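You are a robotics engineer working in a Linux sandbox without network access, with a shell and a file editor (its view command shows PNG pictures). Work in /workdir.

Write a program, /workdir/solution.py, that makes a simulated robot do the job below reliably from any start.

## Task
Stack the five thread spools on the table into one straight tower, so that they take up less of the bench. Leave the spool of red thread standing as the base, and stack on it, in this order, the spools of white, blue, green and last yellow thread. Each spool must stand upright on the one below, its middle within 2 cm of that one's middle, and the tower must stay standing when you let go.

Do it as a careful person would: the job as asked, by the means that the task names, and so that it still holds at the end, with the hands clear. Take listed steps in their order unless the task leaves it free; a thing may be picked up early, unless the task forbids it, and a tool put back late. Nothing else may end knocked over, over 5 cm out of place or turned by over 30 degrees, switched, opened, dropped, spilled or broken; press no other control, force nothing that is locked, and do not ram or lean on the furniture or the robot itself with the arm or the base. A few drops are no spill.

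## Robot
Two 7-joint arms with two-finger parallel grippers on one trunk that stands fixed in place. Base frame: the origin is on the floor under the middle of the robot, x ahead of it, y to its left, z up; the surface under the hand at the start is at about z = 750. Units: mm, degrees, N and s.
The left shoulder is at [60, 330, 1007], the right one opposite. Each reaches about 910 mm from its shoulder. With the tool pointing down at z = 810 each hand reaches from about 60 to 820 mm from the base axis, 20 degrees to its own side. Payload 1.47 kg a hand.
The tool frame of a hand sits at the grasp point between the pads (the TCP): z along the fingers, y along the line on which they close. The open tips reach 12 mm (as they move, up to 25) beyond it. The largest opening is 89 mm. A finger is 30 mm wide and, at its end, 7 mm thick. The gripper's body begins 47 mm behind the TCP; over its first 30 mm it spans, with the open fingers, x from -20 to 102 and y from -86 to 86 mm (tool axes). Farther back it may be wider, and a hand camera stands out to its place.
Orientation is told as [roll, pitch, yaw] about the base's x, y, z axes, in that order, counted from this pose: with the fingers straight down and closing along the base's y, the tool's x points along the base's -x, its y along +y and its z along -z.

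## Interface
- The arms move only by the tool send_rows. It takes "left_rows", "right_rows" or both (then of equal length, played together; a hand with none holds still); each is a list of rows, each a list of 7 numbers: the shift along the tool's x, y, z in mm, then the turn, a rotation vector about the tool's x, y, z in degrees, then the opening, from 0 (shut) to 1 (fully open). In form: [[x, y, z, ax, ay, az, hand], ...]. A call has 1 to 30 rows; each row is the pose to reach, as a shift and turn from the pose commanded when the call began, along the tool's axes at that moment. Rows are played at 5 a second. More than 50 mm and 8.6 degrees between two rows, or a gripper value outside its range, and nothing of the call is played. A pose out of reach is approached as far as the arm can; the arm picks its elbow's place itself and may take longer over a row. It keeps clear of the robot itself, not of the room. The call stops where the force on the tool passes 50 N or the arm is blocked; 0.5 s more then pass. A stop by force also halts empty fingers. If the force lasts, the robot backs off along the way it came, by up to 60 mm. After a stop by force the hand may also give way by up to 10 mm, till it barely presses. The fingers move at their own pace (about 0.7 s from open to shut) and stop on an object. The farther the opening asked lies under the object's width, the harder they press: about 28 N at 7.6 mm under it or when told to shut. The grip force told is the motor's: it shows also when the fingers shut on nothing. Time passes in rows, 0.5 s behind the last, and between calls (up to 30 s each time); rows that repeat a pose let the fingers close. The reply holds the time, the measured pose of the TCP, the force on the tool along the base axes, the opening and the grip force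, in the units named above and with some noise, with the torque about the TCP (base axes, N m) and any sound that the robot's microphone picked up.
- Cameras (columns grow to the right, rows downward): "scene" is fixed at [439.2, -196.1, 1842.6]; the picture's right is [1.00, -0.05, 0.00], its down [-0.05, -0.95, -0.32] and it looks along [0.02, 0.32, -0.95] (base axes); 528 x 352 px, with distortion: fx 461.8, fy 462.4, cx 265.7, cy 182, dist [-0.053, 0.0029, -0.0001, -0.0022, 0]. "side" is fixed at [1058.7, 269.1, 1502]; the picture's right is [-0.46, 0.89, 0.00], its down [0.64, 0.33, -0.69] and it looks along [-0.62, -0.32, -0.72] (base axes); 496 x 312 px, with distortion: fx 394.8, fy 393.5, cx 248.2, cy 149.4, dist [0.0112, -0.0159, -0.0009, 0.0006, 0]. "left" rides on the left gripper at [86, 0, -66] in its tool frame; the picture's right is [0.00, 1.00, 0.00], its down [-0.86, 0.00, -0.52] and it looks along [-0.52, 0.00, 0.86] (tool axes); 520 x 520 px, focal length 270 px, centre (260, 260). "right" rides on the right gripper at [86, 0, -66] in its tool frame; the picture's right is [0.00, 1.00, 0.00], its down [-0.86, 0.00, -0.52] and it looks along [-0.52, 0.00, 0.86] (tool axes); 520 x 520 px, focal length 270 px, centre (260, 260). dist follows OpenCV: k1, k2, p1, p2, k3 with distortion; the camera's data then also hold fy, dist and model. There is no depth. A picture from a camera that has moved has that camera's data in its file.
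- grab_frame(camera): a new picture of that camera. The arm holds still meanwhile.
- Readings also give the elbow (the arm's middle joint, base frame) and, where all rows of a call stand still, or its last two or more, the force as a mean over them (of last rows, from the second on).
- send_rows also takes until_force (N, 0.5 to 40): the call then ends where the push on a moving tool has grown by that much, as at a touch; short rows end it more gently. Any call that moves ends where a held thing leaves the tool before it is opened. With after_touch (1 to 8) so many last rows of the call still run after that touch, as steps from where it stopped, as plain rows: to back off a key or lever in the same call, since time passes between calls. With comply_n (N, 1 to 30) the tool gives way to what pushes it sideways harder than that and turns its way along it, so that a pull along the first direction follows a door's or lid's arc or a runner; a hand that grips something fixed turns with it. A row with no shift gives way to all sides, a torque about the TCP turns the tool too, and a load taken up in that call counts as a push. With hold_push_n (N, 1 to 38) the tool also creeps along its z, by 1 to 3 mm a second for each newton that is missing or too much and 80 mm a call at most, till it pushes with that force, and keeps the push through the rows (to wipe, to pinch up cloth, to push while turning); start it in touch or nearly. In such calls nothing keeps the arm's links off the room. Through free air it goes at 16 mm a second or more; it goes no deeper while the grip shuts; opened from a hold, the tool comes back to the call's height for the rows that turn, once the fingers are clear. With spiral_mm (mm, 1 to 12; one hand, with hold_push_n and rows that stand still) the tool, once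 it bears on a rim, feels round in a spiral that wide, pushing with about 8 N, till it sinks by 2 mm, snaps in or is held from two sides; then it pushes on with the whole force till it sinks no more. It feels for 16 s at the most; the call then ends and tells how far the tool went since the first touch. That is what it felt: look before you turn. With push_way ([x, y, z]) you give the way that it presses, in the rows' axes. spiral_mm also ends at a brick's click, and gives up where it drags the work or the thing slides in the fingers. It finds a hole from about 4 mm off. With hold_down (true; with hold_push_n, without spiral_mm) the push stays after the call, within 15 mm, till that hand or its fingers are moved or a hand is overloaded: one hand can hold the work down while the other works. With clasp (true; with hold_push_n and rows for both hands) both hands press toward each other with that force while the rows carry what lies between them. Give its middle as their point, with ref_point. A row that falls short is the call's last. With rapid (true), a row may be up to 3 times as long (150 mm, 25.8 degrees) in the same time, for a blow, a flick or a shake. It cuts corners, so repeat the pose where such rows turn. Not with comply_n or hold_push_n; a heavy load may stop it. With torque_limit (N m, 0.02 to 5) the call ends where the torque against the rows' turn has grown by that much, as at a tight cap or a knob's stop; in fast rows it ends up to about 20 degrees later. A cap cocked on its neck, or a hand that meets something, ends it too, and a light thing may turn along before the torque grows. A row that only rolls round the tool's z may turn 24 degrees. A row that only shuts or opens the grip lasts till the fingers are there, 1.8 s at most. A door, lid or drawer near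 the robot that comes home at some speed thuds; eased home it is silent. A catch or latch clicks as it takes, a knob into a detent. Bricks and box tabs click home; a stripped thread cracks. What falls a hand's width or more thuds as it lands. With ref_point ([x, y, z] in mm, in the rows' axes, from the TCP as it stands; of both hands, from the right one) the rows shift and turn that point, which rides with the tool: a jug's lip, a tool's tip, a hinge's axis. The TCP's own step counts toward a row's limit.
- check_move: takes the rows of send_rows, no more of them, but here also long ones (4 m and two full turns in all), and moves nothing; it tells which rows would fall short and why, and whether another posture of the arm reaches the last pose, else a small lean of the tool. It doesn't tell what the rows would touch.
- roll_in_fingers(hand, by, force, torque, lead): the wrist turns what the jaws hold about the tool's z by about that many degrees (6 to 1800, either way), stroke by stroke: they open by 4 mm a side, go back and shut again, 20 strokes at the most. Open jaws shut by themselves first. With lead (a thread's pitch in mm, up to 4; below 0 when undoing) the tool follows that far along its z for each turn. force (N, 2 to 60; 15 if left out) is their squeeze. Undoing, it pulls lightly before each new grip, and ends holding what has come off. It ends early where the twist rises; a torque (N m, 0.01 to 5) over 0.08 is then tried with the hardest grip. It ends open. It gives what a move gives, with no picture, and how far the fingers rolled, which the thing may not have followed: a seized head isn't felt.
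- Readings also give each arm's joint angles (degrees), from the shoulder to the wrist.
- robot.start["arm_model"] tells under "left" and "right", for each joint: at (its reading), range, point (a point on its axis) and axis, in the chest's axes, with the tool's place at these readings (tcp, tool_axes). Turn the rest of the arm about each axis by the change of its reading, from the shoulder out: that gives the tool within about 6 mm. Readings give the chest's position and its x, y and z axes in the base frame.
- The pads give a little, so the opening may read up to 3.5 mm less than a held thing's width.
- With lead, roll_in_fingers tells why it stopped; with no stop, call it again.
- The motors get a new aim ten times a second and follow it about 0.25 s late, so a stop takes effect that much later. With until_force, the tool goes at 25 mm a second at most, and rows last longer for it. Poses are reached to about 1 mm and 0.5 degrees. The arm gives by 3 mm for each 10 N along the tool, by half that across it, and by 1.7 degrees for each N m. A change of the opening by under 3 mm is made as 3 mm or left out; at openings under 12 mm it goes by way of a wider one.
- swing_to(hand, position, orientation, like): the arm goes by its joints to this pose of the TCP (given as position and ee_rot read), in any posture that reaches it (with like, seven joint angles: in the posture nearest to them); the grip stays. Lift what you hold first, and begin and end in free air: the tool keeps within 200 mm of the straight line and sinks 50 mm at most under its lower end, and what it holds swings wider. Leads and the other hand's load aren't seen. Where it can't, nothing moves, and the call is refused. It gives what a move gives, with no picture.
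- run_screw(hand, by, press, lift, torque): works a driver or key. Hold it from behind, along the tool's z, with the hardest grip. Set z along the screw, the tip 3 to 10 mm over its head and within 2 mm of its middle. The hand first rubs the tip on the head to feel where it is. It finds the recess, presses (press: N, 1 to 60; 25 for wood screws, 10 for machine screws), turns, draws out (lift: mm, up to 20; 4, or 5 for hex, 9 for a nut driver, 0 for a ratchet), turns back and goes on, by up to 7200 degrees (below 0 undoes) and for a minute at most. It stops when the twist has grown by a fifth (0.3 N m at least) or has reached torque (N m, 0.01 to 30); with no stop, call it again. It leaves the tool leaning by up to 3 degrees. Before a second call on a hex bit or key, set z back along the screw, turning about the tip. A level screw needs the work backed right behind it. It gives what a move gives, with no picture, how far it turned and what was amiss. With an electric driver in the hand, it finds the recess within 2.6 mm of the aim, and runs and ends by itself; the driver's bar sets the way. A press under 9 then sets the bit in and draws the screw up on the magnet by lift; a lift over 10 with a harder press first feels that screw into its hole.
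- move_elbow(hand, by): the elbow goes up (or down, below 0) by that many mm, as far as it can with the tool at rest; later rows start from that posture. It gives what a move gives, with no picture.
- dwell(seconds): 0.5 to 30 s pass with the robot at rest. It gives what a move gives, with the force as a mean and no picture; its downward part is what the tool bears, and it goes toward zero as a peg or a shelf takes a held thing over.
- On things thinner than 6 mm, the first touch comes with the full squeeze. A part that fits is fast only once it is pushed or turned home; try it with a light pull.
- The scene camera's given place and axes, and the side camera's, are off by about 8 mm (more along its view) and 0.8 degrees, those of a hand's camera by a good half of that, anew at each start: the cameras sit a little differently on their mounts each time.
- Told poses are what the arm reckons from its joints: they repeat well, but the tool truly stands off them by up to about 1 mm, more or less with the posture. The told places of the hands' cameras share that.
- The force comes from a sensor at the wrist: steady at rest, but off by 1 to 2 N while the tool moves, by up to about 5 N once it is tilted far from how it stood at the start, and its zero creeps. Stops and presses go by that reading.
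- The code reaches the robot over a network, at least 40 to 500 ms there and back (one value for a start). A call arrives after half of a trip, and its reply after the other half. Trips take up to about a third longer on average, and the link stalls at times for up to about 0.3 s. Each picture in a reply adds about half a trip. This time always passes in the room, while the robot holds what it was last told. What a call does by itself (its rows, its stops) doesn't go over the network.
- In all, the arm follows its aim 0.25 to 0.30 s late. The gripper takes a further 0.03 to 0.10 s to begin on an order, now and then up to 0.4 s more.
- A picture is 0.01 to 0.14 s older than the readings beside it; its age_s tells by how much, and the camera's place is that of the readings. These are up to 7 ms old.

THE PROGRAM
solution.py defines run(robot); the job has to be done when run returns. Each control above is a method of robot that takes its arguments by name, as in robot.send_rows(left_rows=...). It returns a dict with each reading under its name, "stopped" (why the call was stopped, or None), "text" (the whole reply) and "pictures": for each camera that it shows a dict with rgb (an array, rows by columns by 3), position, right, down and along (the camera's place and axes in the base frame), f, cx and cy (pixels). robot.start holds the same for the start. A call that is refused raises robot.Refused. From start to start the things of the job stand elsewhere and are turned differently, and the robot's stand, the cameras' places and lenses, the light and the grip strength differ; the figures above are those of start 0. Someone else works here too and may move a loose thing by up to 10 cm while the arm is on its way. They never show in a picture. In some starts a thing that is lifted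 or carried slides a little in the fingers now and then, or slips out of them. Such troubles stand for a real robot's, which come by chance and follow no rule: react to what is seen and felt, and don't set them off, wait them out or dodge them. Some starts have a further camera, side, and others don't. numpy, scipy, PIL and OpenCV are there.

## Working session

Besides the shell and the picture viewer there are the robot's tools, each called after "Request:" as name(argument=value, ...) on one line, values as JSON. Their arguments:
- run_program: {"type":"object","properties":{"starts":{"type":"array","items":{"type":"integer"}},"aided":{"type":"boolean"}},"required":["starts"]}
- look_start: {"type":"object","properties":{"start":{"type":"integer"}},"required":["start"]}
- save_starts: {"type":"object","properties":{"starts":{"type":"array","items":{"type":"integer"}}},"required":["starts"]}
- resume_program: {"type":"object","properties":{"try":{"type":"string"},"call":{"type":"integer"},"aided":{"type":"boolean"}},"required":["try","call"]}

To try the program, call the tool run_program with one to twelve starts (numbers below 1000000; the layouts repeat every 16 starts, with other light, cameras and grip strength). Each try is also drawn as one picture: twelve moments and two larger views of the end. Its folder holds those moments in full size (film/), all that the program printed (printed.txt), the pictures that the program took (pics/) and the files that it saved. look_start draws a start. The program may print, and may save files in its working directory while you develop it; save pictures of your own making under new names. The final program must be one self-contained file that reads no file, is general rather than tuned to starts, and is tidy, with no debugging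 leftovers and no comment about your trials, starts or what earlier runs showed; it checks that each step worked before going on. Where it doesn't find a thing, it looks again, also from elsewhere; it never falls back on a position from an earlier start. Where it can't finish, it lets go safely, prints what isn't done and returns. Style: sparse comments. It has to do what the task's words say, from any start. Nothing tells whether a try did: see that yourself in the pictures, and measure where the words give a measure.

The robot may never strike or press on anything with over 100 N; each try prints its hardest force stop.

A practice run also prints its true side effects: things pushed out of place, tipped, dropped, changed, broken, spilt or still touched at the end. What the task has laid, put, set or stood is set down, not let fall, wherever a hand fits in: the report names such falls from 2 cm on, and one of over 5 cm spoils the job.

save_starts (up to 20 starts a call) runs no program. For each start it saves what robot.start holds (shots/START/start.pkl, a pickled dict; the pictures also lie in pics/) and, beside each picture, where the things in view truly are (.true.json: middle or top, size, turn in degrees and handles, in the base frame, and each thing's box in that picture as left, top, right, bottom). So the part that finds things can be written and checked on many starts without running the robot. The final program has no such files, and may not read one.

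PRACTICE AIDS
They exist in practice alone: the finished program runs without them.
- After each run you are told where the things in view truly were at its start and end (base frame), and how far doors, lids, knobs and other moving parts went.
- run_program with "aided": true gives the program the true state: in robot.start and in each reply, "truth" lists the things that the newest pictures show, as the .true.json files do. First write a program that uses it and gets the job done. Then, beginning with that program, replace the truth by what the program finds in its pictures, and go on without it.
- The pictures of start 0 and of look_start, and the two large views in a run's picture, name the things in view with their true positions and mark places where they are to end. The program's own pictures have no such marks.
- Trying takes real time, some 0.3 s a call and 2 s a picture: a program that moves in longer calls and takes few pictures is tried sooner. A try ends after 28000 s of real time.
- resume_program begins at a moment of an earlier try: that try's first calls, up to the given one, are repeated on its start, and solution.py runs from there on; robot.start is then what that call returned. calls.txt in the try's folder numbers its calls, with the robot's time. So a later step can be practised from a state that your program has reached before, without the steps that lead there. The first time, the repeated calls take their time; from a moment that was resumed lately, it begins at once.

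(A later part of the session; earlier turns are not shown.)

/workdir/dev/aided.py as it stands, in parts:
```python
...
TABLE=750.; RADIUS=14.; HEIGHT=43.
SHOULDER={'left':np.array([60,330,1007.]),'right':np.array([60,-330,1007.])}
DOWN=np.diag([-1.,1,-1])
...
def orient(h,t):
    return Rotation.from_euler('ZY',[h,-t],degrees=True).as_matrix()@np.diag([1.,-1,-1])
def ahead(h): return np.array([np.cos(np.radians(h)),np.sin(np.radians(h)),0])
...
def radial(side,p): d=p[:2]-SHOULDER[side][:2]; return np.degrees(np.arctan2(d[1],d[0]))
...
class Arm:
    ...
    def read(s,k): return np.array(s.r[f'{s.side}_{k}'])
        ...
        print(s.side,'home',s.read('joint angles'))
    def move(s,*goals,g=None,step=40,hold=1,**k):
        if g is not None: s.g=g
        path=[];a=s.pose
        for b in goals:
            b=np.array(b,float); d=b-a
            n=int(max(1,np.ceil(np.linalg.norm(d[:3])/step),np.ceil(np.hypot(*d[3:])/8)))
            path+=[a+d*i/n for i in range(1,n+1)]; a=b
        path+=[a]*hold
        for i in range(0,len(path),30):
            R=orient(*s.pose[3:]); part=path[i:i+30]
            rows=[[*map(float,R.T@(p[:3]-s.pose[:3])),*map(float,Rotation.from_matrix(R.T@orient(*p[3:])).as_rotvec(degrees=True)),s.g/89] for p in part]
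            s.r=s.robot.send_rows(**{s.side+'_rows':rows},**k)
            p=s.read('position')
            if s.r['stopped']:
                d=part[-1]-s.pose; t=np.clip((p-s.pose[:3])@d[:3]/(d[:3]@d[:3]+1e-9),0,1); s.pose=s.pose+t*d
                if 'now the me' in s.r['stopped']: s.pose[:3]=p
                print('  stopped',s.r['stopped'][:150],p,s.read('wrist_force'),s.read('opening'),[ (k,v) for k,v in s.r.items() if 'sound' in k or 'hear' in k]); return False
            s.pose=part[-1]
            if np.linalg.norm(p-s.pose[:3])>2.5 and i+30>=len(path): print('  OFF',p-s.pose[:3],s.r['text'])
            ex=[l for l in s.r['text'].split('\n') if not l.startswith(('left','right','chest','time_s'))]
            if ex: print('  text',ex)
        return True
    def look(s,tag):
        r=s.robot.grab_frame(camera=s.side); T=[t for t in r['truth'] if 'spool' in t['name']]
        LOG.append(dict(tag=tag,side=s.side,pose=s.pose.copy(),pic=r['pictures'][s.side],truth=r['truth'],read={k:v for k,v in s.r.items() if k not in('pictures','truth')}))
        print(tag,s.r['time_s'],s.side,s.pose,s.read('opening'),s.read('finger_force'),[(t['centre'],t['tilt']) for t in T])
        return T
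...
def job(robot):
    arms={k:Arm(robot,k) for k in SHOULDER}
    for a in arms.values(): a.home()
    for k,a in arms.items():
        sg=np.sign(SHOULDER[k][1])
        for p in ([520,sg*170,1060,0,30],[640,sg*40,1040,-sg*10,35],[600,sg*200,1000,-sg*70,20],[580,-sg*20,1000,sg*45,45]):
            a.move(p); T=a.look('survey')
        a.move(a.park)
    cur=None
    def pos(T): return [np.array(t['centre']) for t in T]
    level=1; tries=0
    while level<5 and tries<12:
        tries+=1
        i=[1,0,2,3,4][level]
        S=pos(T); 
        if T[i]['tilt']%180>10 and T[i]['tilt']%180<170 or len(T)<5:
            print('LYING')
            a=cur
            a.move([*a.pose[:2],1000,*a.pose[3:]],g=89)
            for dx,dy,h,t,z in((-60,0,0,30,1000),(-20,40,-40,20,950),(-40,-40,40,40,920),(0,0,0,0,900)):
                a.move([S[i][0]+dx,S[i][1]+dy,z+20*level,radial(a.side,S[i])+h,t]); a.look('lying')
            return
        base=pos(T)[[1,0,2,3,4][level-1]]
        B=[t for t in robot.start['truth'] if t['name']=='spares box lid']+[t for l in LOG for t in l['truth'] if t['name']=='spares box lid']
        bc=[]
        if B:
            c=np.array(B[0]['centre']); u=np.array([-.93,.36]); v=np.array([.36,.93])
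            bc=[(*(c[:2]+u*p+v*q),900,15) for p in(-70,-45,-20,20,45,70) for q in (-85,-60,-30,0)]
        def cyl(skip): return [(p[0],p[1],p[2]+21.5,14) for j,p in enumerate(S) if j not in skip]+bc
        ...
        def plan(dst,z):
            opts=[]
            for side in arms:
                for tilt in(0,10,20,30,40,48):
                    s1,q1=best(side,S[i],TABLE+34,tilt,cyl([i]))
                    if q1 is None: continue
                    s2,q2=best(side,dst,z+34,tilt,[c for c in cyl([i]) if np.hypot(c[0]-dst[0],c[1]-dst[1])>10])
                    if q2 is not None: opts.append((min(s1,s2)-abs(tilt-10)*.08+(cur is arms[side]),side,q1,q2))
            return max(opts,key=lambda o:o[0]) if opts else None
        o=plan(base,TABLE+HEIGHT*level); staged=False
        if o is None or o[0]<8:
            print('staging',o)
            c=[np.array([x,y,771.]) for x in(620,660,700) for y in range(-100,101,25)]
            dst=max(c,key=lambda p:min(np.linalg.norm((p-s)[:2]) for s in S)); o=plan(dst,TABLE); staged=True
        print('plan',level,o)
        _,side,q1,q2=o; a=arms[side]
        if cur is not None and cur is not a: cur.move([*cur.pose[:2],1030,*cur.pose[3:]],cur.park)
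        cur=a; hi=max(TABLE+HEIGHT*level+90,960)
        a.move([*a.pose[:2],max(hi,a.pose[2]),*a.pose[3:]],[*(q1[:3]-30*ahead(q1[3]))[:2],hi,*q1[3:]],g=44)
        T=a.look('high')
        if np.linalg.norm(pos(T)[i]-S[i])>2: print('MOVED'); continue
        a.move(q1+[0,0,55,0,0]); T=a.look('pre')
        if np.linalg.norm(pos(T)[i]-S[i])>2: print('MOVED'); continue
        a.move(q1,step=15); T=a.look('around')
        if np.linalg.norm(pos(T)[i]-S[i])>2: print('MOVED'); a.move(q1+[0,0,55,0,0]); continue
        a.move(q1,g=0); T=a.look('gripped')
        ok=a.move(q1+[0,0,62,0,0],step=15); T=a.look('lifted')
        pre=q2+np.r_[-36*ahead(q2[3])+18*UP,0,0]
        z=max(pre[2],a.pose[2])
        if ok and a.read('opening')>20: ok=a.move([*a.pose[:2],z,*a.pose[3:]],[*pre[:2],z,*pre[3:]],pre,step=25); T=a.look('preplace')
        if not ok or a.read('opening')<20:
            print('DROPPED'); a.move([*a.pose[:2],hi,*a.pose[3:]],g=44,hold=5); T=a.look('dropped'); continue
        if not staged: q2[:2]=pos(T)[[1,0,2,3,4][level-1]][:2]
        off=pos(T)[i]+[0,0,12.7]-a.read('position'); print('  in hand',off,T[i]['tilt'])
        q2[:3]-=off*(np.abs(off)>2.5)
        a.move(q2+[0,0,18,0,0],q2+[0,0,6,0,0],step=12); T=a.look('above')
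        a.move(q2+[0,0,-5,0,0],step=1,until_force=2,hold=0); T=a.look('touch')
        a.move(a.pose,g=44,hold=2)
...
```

```bash
cd /workdir; f(){ grep -v -E '^(left|right|chest)[_ ]' runs/006_start$1/printed.txt | sed 's/\.0//g; s/  */ /g' | cut -c1-250; }; echo 5; f 5 | grep -B5 -A2 DROPPED; echo 6; f 6 | grep -m1 -B16 -A4 DROPPED; echo 9; f 9 | grep -v survey | head -32; grep -h -E 'home|OFF' runs/006*/printed.txt | cut -c1-80 | head -40; grep -m2 -B1 -A10 OFF runs/006_start5/printed.txt | grep -i -E 'short|OFF'; grep -h -i -o -E '.*short.*' runs/006_start[59]/printed.txt | cut -c1-250 | head
```

```text
5
around 110.4 right [ 805. -112. 784. 16.3 20. ] 44.4 0 [([560, 213, 814], 0), ([560, 213, 771], 0), ([560, 214, 857], 0), ([560, 214, 900], 0), ([805, -112, 771], 0)]
gripped 111.9 right [ 805. -112. 784. 16.3 20. ] 27.3 28.4 [([560, 213, 814], 0), ([560, 213, 771], 0), ([560, 214, 857], 0), ([560, 214, 900], 0), ([805, -112, 772], 0)]
lifted 113.8 right [ 805. -112. 846. 16.3 20. ] 27.3 27.9 [([560, 213, 814], 0), ([560, 213, 771], 0), ([560, 214, 857], 0), ([560, 214, 900], 0), ([805, -113, 834], 0)]
 stopped stopped in row 7 (right hand): the held thing left the tool; the commanded pose is now the measured one [793.2 -97. 975.8] [ 0.1 0.6 -0.2] 0 [('heard', 'thud')]
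preplace 116.1 right [793.2 -97. 975.8 20.5 20. ] 0 23.1 [([560, 213, 814], 0), ([560, 213, 771], 0), ([560, 214, 857], 0), ([560, 214, 900], 0), ([618, -144, 764], 90)]
DROPPED
dropped 118 right [ 793.2 -97. 1012. 20.5 20. ] 43.6 0 [([560, 213, 814], 0), ([560, 213, 771], 0), ([560, 214, 857], 0), ([560, 214, 900], 0), ([618, -144, 764], 90)]
LYING
6
plan 3 (19.6, 'right', array([636. , 182. , 784. , 41.6, 40. ]), array([693. , 215. , 913. , 40.7, 40. ]))
 OFF [ 251.5 -176.9 -124.1] time_s: 102.5
 OFF [ -3.1 -13.1 1.2] time_s: 106.8
high 106.8 right [613.6 162.1 969. 41.6 40. ] 47.2 5.3 [([692, 215, 814], 0), ([692, 215, 771], 0), ([693, 215, 857], 0), ([636, 182, 771], 0), ([801, 22, 771], 0)]
 stopped stopped in row 3 (left hand): the force on the tool passed its limit at 54 N (the readings are from after the stop) (hand on the other arm); the comma [614. 155.7 958.9] [ 0.9 0.4 -0.6] 41.9 []
pre 107.9 right [614. 155.7 958.9 41.6 40. ] 41.9 0.3 [([692, 215, 814], 0), ([692, 215, 771], 0), ([693, 215, 857], 0), ([636, 182, 771], 0), ([801, 22, 771], 0)]
 stopped stopped in row 11 (right hand): the force on the tool passed its limit at 50 N (the readings are from after the stop) (hand on the other arm); the com [643. 172.1 845.3] [ 1.7 0.7 -1. ] 43.6 []
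around 110.6 right [643. 172.1 845.3 41.6 40. ] 43.6 0.2 [([692, 215, 814], 0), ([692, 215, 771], 0), ([693, 215, 857], 0), ([636, 182, 771], 0), ([801, 22, 771], 0)]
 OFF [14.6 4.6 24.9] time_s: 111.9
stops so far: 2, the hardest at 54 N
 text ['stops so far: 2, the hardest at 54 N']
gripped 111.9 right [636. 182. 784. 41.6 40. ] 0 17.7 [([692, 215, 814], 0), ([692, 215, 771], 0), ([693, 215, 857], 0), ([634, 182, 771], 0), ([801, 22, 771], 0)]
 OFF [ 4.3 -6.9 -3.3] time_s: 113.8
stops so far: 2, the hardest at 54 N
 text ['stops so far: 2, the hardest at 54 N']
lifted 113.8 right [636. 182. 846. 41.6 40. ] 0 18.1 [([692, 215, 814], 0), ([692, 215, 771], 0), ([693, 215, 857], 0), ([625, 177, 771], 0), ([801, 22, 771], 0)]
DROPPED
 OFF [ -9.6 -16.6 -25.6] time_s: 116.3
stops so far: 2, the hardest at 54 N
 text ['stops so far: 2, the hardest at 54 N']
dropped 116.3 right [636. 182. 969. 41.6 40. ] 44.5 0.9 [([692, 215, 814], 0), ([692, 215, 771], 0), ([693, 215, 857], 0), ([625, 177, 771], 0), ([801, 22, 771], 0)]
9
plan 1 (22, 'right', array([ 727. , -106. , 784. , 18.6, 10. ]), array([ 594. , -116. , 827. , 21.8, 10. ]))
high 40 right [ 698.6 -115.6 960. 18.6 10. ] 43.9 0.1 [([727, -106, 771], 0), ([594, -116, 771], 0), ([676, 196, 771], 0), ([674, 140, 771], 0), ([694, 14, 771], 0)]
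pre 41.9 right [ 727. -106. 839. 18.6 10. ] 43.9 0 [([727, -106, 771], 0), ([594, -116, 771], 0), ([676, 196, 771], 0), ([674, 140, 771], 0), ([694, 14, 771], 0)]
around 43.9 right [ 727. -106. 784. 18.6 10. ] 43.9 0.1 [([727, -106, 771], 0), ([594, -116, 771], 0), ([676, 196, 771], 0), ([674, 140, 771], 0), ([694, 14, 771], 0)]
gripped 45.6 right [ 727. -106. 784. 18.6 10. ] 27.1 27.8 [([727, -106, 772], 0), ([594, -116, 771], 0), ([676, 196, 771], 0), ([674, 140, 771], 0), ([694, 14, 771], 0)]
lifted 47.7 right [ 727. -106. 846. 18.6 10. ] 27.1 27.9 [([727, -106, 833], 0), ([594, -116, 771], 0), ([676, 196, 771], 0), ([674, 140, 771], 0), ([694, 14, 771], 0)]
preplace 50.6 right [ 560.6 -129.4 845. 21.8 10. ] 27.1 28 [([561, -129, 833], 0), ([594, -116, 771], 0), ([676, 196, 771], 0), ([674, 140, 771], 0), ([694, 14, 771], 0)]
 in hand [0.9 0.5 0.7] 0
above 52.7 right [ 594. -116. 833. 21.8 10. ] 27.1 27.6 [([594, -116, 820], 0), ([594, -116, 771], 0), ([676, 196, 771], 0), ([674, 140, 771], 0), ([694, 14, 771], 0)]
 stopped stopped in row 8 (right hand): the force on the tool changed by as much as was asked; the commanded pose now lies on the row's line, as far along as t [ 594. -115.9 827.2] [-0.7 -0.2 0.5] 27.1 []
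touch 55.2 right [ 594. -116. 827.2 21.8 10. ] 27.1 28.6 [([594, -116, 815], 0), ([594, -116, 772], 0), ([676, 196, 771], 0), ([674, 140, 771], 0), ([694, 14, 771], 0)]
after 58.6 right [ 594. -116. 882.2 21.8 10. ] 43.7 0 [([594, -116, 814], 0), ([594, -116, 771], 0), ([676, 196, 771], 0), ([674, 140, 771], 0), ([694, 14, 771], 0)]
plan 2 (19, 'left', array([676. , 196. , 784. , -87.3, 10. ]), array([ 594. , -116. , 870. , -39.9, 10. ]))
high 66.5 left [674.6 226. 960. -87.3 10. ] 43.7 0 [([594, -116, 814], 0), ([594, -116, 771], 0), ([676, 196, 771], 0), ([674, 140, 771], 0), ([694, 14, 771], 0), ([929, 303, 774], 0)]
pre 68.4 left [676. 196. 839. -87.3 10. ] 43.7 0 [([594, -116, 814], 0), ([594, -116, 771], 0), ([676, 196, 771], 0), ([674, 140, 771], 0), ([694, 14, 771], 0)]
around 70.3 left [676. 196. 784. -87.3 10. ] 43.7 0 [([594, -116, 814], 0), ([594, -116, 771], 0), ([676, 196, 771], 0), ([674, 140, 771], 0), ([694, 14, 771], 0)]
gripped 72 left [676. 196. 784. -87.3 10. ] 27.1 27.6 [([594, -116, 814], 0), ([594, -116, 771], 0), ([675, 196, 772], 0), ([674, 140, 771], 0), ([694, 14, 771], 0)]
lifted 74.1 left [676. 196. 846. -87.3 10. ] 27.1 27.6 [([594, -116, 814], 0), ([594, -116, 771], 0), ([675, 195, 833], 0), ([674, 140, 771], 0), ([694, 14, 771], 0)]
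preplace 78.4 left [566.4 -92.9 888. -39.9 10. ] 27.1 28.7 [([594, -116, 814], 0), ([594, -116, 771], 0), ([566, -93, 875], 0), ([674, 140, 771], 0), ([694, 14, 771], 0)]
 in hand [ 0.9 -0.2 0. ] 0
 OFF [-18.5 14.5 11.3] time_s: 79.7
above 79.7 left [ 594. -116. 876. -39.9 10. ] 27.1 27.7 [([594, -116, 814], 0), ([594, -116, 771], 0), ([576, -102, 875], 0), ([674, 140, 771], 0), ([694, 14, 771], 0)]
 OFF [-18.6 14.2 11.5] time_s: 82.8
touch 82.8 left [ 594. -116. 865. -39.9 10. ] 27.1 27.9 [([594, -116, 814], 0), ([594, -116, 771], 0), ([576, -102, 864], 0), ([674, 140, 771], 0), ([694, 14, 771], 0)]
 OFF [-18.6 14.3 11.6] time_s: 84.4
 OFF [-17.6 15.4 -22.7] time_s: 85.5
after 85.5 left [ 594. -116. 920. -39.9 10. ] 43.9 0 [([596, -118, 814], 0), ([598, -119, 771], 0), ([587, -79, 764], 90), ([674, 140, 771], 0), ([694, 14, 771], 0)]
LYING
 OFF [-16.6 17.2 -92.4] time_s: 87.1
 OFF [-16.9 17.2 -92.6] time_s: 88.8
lying 88.8 left [ 527. -79. 1040. -37.8 30. ] 88.8 0 [([596, -118, 814], 0), ([598, -119, 771], 0), ([587, -79, 764], 90), ([674, 140, 771], 0), ([694, 14, 771], 0)]
 OFF [-17.7 17.3 -92.8] time_s: 91.1
left home [ 32.6 -50.4 -25.7 139.9 -23.9  73.3  17. ]
right home [ 32.3 -50.3 -25.4 139.9 -23.8  73.2  16.9]
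left home [ 32.1 -50.1 -25.4 139.8 -23.4  73.2  16.5]
right home [ 33.5 -50.7 -26.4 139.8 -24.5  73.6  17.5]
  OFF [-2.8 11.  -1.7] time_s: 122.1
  OFF [ 0.1  9.6 -1.5] time_s: 124.2
  OFF [-3.7 10.  -1.2] time_s: 127.4
  OFF [-2.   8.4 -0.8] time_s: 129.9
left home [-38.3 -48.1  21.3 140.1  22.2  72.5 -26. ]
right home [ 32.6 -50.4 -25.7 139.8 -23.8  73.4  16.9]
  OFF [-22.9 -38.6   0.1] time_s: 94.8
  OFF [-57.6 -32.4  11.2] time_s: 95.7
  OFF [-57.5 -32.6  11.9] time_s: 98.6
  OFF [-57.5 -32.6  11.9] time_s: 100.1
  OFF [-59.6 -32.  -23. ] time_s: 101.2
  OFF [ 251.5 -176.9 -124.1] time_s: 102.5
  OFF [ -3.1 -13.1   1.2] time_s: 106.8
  OFF [14.6  4.6 24.9] time_s: 111.9
  OFF [ 4.3 -6.9 -3.3] time_s: 113.8
  OFF [ -9.6 -16.6 -25.6] time_s: 116.3
  OFF [ 48.6  27.2 -22.9] time_s: 119.4
  OFF [23.6 22.9 40.5] time_s: 120.8
  OFF [23.4 23.2 94.9] time_s: 121.7
  OFF [23.7 24.9 92.6] time_s: 123.2
  OFF [28.  27.7 58. ] time_s: 124.7
  OFF [ 28.   28.7 -60.5] time_s: 125.7
  OFF [ 33.9  31.3 -58.6] time_s: 127.6
  OFF [ 5.2 28.5 40.7] time_s: 128.7
  OFF [ 5.1 28.6 95.7] time_s: 129.6
  OFF [ 5.1 28.5 95.6] time_s: 131.1
  OFF [14.9 33.5 79.8] time_s: 133.1
  OFF [ 21.   38.4 -18.2] time_s: 134.3
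  OFF [ 26.4  40.4 -15. ] time_s: 136.7
  OFF [ 1.2 31.3 33.9] time_s: 138.2
  OFF [ 1.1 30.9 87.9] time_s: 139.1
  OFF [-0.6 27.5 90. ] time_s: 141.0
  OFF [ 8.8 37.8 73.4] time_s: 142.9
  OFF [43.9 41.7 -8. ] time_s: 145.4
  OFF [18.3 40.4 55.3] time_s: 146.8
  OFF [ 17.9  40.9 108.6] time_s: 147.7
  OFF [-2.8 11.  -1.7] time_s: 122.1
  OFF [ 0.1  9.6 -1.5] time_s: 124.2
left hand out of reach, approached as far as the arm can: row 2 (row 2: joint 1 at its end (1 is at the shoulder); short by 11.0 mm and 0.0 degrees)
left hand out of reach, approached as far as the arm can: row 2 (row 2: joint 1 at its end (1 is at the shoulder); short by 7.0 mm and 0.0 degrees)
left hand out of reach, approached as far as the arm can: row 1 (row 1: joint 1 at its end (1 is at the shoulder); short by 30.0 mm and 0.0 degrees)
```

View /workdir/runs/006_start9/film.png

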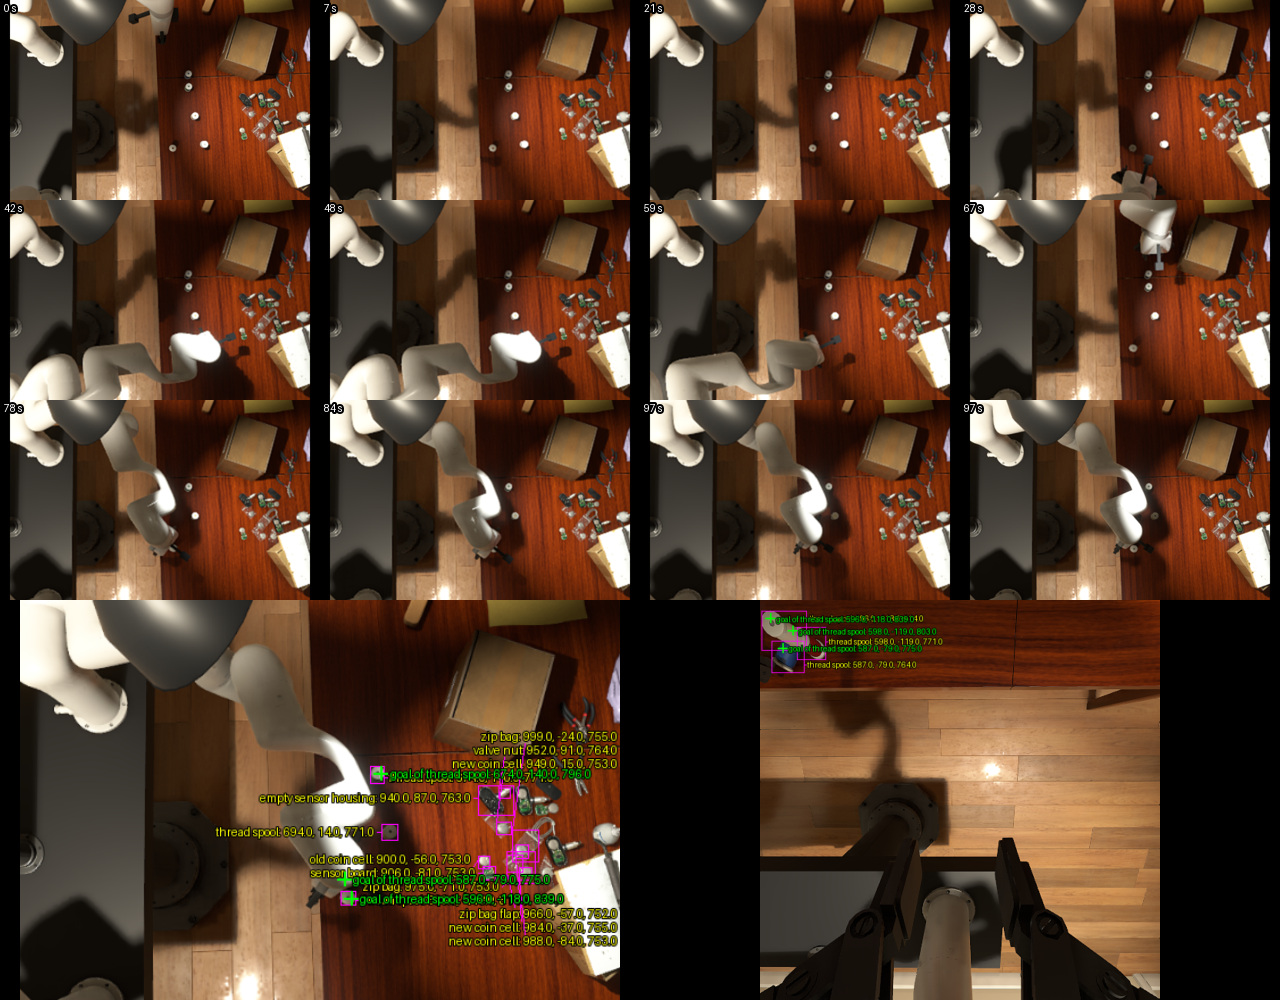

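```bash
cd /workdir; cat > dev/j.py <<'E'
import pickle,sys,numpy as np
np.set_printoptions(precision=0,suppress=True,linewidth=200)
for d in sys.argv[1:]:
    L=pickle.load(open(d+'/log.pkl','rb'))
    print(d,L['start']['left_joint angles'],L['start']['right_joint angles'])
    for l in L['log']:
        s=l['side']
        if l['tag'] in('survey','high','around','preplace','final'): print(' ',l['tag'],s,l['pose'],np.array(l['read'][s+'_joint angles']),np.array(l['read'][s+'_elbow']))
E
python3 dev/j.py runs/006_start9 runs/006_start6 runs/006_start7 | cut -c1-130 | awk 'NR<36 || NR>60'
```

```text
runs/006_start9 [110.4, -49.1, -82.8, 104.1, -48.8, 86.0, -144.3] [-27.1, 7.7, -14.5, 90.7, 1.9, 81.8, 138.2]
  survey left [ 520.  170. 1060.    0.   30.] [ 40. -18. -16. 130. -25.  43.  39.] [  35.  370. 1301.]
  survey left [ 640.   40. 1040.  -10.   35.] [ 42.  12. -14. 105. -15.  31.  30.] [ 150.  267. 1284.]
  survey left [ 600.  200. 1000.  -70.   20.] [ 16.   8. -10. 105.  23.  60. -74.] [ 153.  312. 1289.]
  survey left [ 580.  -20. 1000.   45.   45.] [ 54.  31.  -6.  79. -43.  78. 105.] [ 181.  177. 1232.]
  survey right [ 520. -170. 1060.    0.   30.] [ 39. -18. -15. 130. -24.  42.  38.] [  34. -369. 1301.]
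  survey right [ 640.  -40. 1040.   10.   35.] [ 40.  12. -12. 105. -15.  32.  29.] [ 151. -268. 1284.]
  survey right [ 600. -200. 1000.   70.   20.] [ 15.   8.  -8. 105.  22.  59. -73.] [ 153. -313. 1289.]
  survey right [ 580.   20. 1000.  -45.   45.] [ 52.  31.  -4.  79. -44.  78. 106.] [ 183. -179. 1232.]
  high right [ 699. -116.  960.   19.   10.] [ 45.  40. -40.  73.  28.  66. -14.] [ 238. -200. 1207.]
  around right [ 727. -106.  784.   19.   10.] [ 41.  57. -35.  73.  38.  50. -19.] [ 283. -175. 1129.]
  preplace right [ 561. -129.  845.   22.   10.] [ 65.  23. -45. 120.  27.  36. -18.] [ 155. -212. 1263.]
  high left [675. 226. 960. -87.  10.] [ 144.  -50. -110.   77.  -38.   78.  -58.] [ 279.  430. 1182.]
  around left [676. 196. 784. -87.  10.] [ 148.  -62. -120.   86.  -48.   60.  -53.] [ 314.  436. 1122.]
  preplace left [566. -93. 888. -40.  10.] [ 175.  -58. -110.   83.  -60.   69.   30.] [ 321.  302. 1148.]
runs/006_start6 [34.9, -12.2, -14.6, 124.6, -3.3, 67.2, -158.3] [-24.7, 7.5, -13.7, 94.6, 1.8, 78.1, 141.4]
  survey left [ 520.  170. 1060.    0.   30.] [-43. -36.  56. 129.  32.  45.  -2.] [ -18.  196. 1261.]
  survey left [ 640.   40. 1040.  -10.   35.] [-89. -28. 108. 104.  28.  34.   1.] [ 107.  176. 1257.]
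  survey left [ 600.  200. 1000.  -70.   20.] [-119.  -15.  120.  104.   35.   64.  -82.] [ 150.  262. 1283.]
  survey left [ 580.  -20. 1000.   45.   45.] [-90. -48. 115.  81.  -2.  67.  84.] [ 106.   97. 1187.]
  survey right [ 520. -170. 1060.    0.   30.] [ 40. -19. -15. 130. -25.  42.  39.] [  34. -370. 1301.]
  survey right [ 640.  -40. 1040.   10.   35.] [ 41.  12. -14. 105. -16.  32.  30.] [ 150. -267. 1284.]
  survey right [ 600. -200. 1000.   70.   20.] [ 16.   8.  -9. 105.  23.  60. -74.] [ 153. -312. 1289.]
  survey right [ 580.   20. 1000.  -45.   45.] [ 53.  31.  -6.  79. -43.  78. 106.] [ 182. -177. 1232.]
  high right [ 689. -239.  960.    8.   40.] [ 52.  19. -43. 117.  46.  12. -35.] [ 169. -248. 1272.]
  around right [ 719. -235.  784.    8.   40.] [ 22.  42.  -6.  98. 101.  -2. -92.] [ 282. -249. 1188.]
  preplace right [665. 191. 845.  41.  40.] [ 58.  57. -23.  72.  46.  17. -29.] [ 221. -110. 1126.]
  high left [677. 320. 960. -17.  48.] [ 17.  11. -14. 119.  80.  12. -87.] [ 166.  311. 1284.]
  around left [706. 311. 784. -17.  48.] [  16.   37.  -15.  106.  127.   19. -130.] [ 273.  282. 1209.]
  preplace left [657. 221. 888. -10.  48.] [  35.   22.  -20.  112.  136.    1. -127.] [ 196.  256. 1261.]
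  high left [549.  89. 969. -26.  10.] [   0.   49.   60.   63.  135.  -78. -155.] [ 299.  284. 1178.]
  around left [576.  76. 784. -26.  10.] [   4.   63.   51.   68.  127.  -61. -150.] [ 333.  273. 1110.]
  preplace left [658. 221. 931. -10.  10.] [   4.   69.   71.   28.  114.  -90. -164.] [ 336.  263. 1095.]
  high right [614. 162. 969.  42.  40.] [ 66.  32. -28.  94.  42.  20. -29.] [ 163. -163. 1231.]
  around right [643. 172. 845.  42.  40.] [ 46.  49.  -1.  84.  58.   1. -49.] [ 238. -147. 1161.]
  survey right [ 600. -200. 1000.   70.   20.] [ 16.   8.  -9. 105.  22.  59. -73.] [ 153. -312. 1289.]
  survey right [ 580.   20. 1000.  -45.   45.] [ 53.  31.  -5.  79. -44.  78. 106.] [ 181. -178. 1232.]
  high right [ 697. -267.  960.    6.   10.] [ 43.  36. -51.  84.  32.  64. -18.] [ 234. -224. 1224.]
  around right [ 727. -264.  784.    6.   10.] [ 35.  53. -40.  84.  42.  48. -23.] [ 291. -210. 1151.]
  preplace right [ 432. -180.  845.   38.   10.] [ 74. -11. -55. 150. -13.  28.  -8.] [  94. -369. 1300.]
  high left [625. 225. 960. -11.  10.] [ 58.  20. -54. 104.  21.  55. -14.] [ 166.  241. 1271.]
  around left [654. 219. 784. -11.  10.] [ 45.  41. -38. 104.  39.  38. -25.] [ 242.  196. 1200.]
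  preplace left [ 437. -130.  888.  -51.   10.] [ 82.  26. -36. 105.  21.  46. -13.] [ 113.  169. 1252.]
  high left [ 501.  -84.  969. -121.   40.] [  44.   27.  -18.   88.   50.   76. -111.] [ 200.  219. 1245.]
  around left [ 486. -110.  784. -121.   40.] [  44.   43.  -13.   93.   60.   60. -125.] [ 237.  173. 1187.]
  preplace left [ 437. -130.  931.  -51.   40.] [ 86.  12. -31. 128.  42.   2. -34.] [  94.  226. 1284.]
  high left [ 548.   -5. 1012.  -34.   10.] [ 78.  22. -53.  93.  21.  64. -13.] [ 129.  202. 1267.]
  around left [573. -22. 784. -34.  10.] [ 67.  44. -38.  99.  40.  40. -25.] [ 181.  129. 1190.]
  preplace left [ 438. -130.  974.  -51.   10.] [ 89.  22. -45.  97.  19.  58. -12.] [ 100.  185. 1264.]
  final left [ 385.  -65. 1030.  -51.   30.] [ 96. -18. -43. 131. -22.  33.  16.] [ 101.  379. 1298.]
  final left [340. -11. 980. -51.  55.] [ 27. -22.  13. 166. -34. -22.  29.] [  -2.  348. 1298.]
```

```bash
cd /workdir; python3 - <<'E'
s=open('dev/aided.py').read()
s=s.replace('''    def move(s,''','''    def swing(s,p):
        p=np.array(p,float); sg=np.sign(SHOULDER[s.side][1]); r=radial(s.side,p)
        e=Rotation.from_matrix(orient(*p[3:])@DOWN).as_euler('xyz',degrees=True)
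        s.r=s.robot.swing_to(hand=s.side,position=list(p[:3]),orientation=list(e),like=[-sg*r,20,0,100,0,60-p[4],sg*(p[3]-r)]); s.pose=p
        print('  swing',s.side,s.r['time_s'],p,s.read('joint angles'),s.read('position')-p[:3])
    def move(s,''')
s=s.replace("a.move(p); T=a.look('survey')","a.swing(p); T=a.look('survey')").replace("        a.move(a.park)\n    cur","        a.swing(a.park)\n    cur")
s=s.replace("cur.move([*cur.pose[:2],1030,*cur.pose[3:]],cur.park)","cur.move([*cur.pose[:2],1030,*cur.pose[3:]]); cur.swing(cur.park)")
s=s.replace("hi=max(TABLE+HEIGHT*level+90,960)","hi=max(TABLE+HEIGHT*level+95,995)")
s=s.replace("a.move([*a.pose[:2],max(hi,a.pose[2]),*a.pose[3:]],[*(q1[:3]-30*ahead(q1[3]))[:2],hi,*q1[3:]],g=44)","a.move([*a.pose[:2],max(hi,a.pose[2]),*a.pose[3:]],g=44); a.swing([*(q1[:3]-30*ahead(q1[3]))[:2],hi,*q1[3:]])")
s=s.replace("abs(tilt-10)*.08","tilt*.25")
s=s.replace("a.move([S[i][0]+dx,S[i][1]+dy,z+20*level,radial(a.side,S[i])+h,t])","a.swing([S[i][0]+dx,S[i][1]+dy,z+20*level+40,radial(a.side,S[i])+h,t])")
s=s.replace("if 'spool' in t['name']]","if t['name']=='thread spool'][:5]")
s=s.replace("ok=a.move([*a.pose[:2],z,*a.pose[3:]],[*pre[:2],z,*pre[3:]],pre,step=25)","w=a.pose-pre; w*=min(1,100/np.hypot(*w[:2])); w+=pre; ok=a.move([*w[:2],a.pose[2],*w[3:]],[*w[:2],z,*w[3:]],[*pre[:2],z,*pre[3:]],pre,step=25)")
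s=s.replace("    a.move(a.park)\n","    a.move([*a.pose[:2],1060,*a.pose[3:]]); a.swing(a.park)\n")
open('dev/aided.py','w').write(s)
E
cp dev/aided.py solution.py
```

```text
(no output)
```

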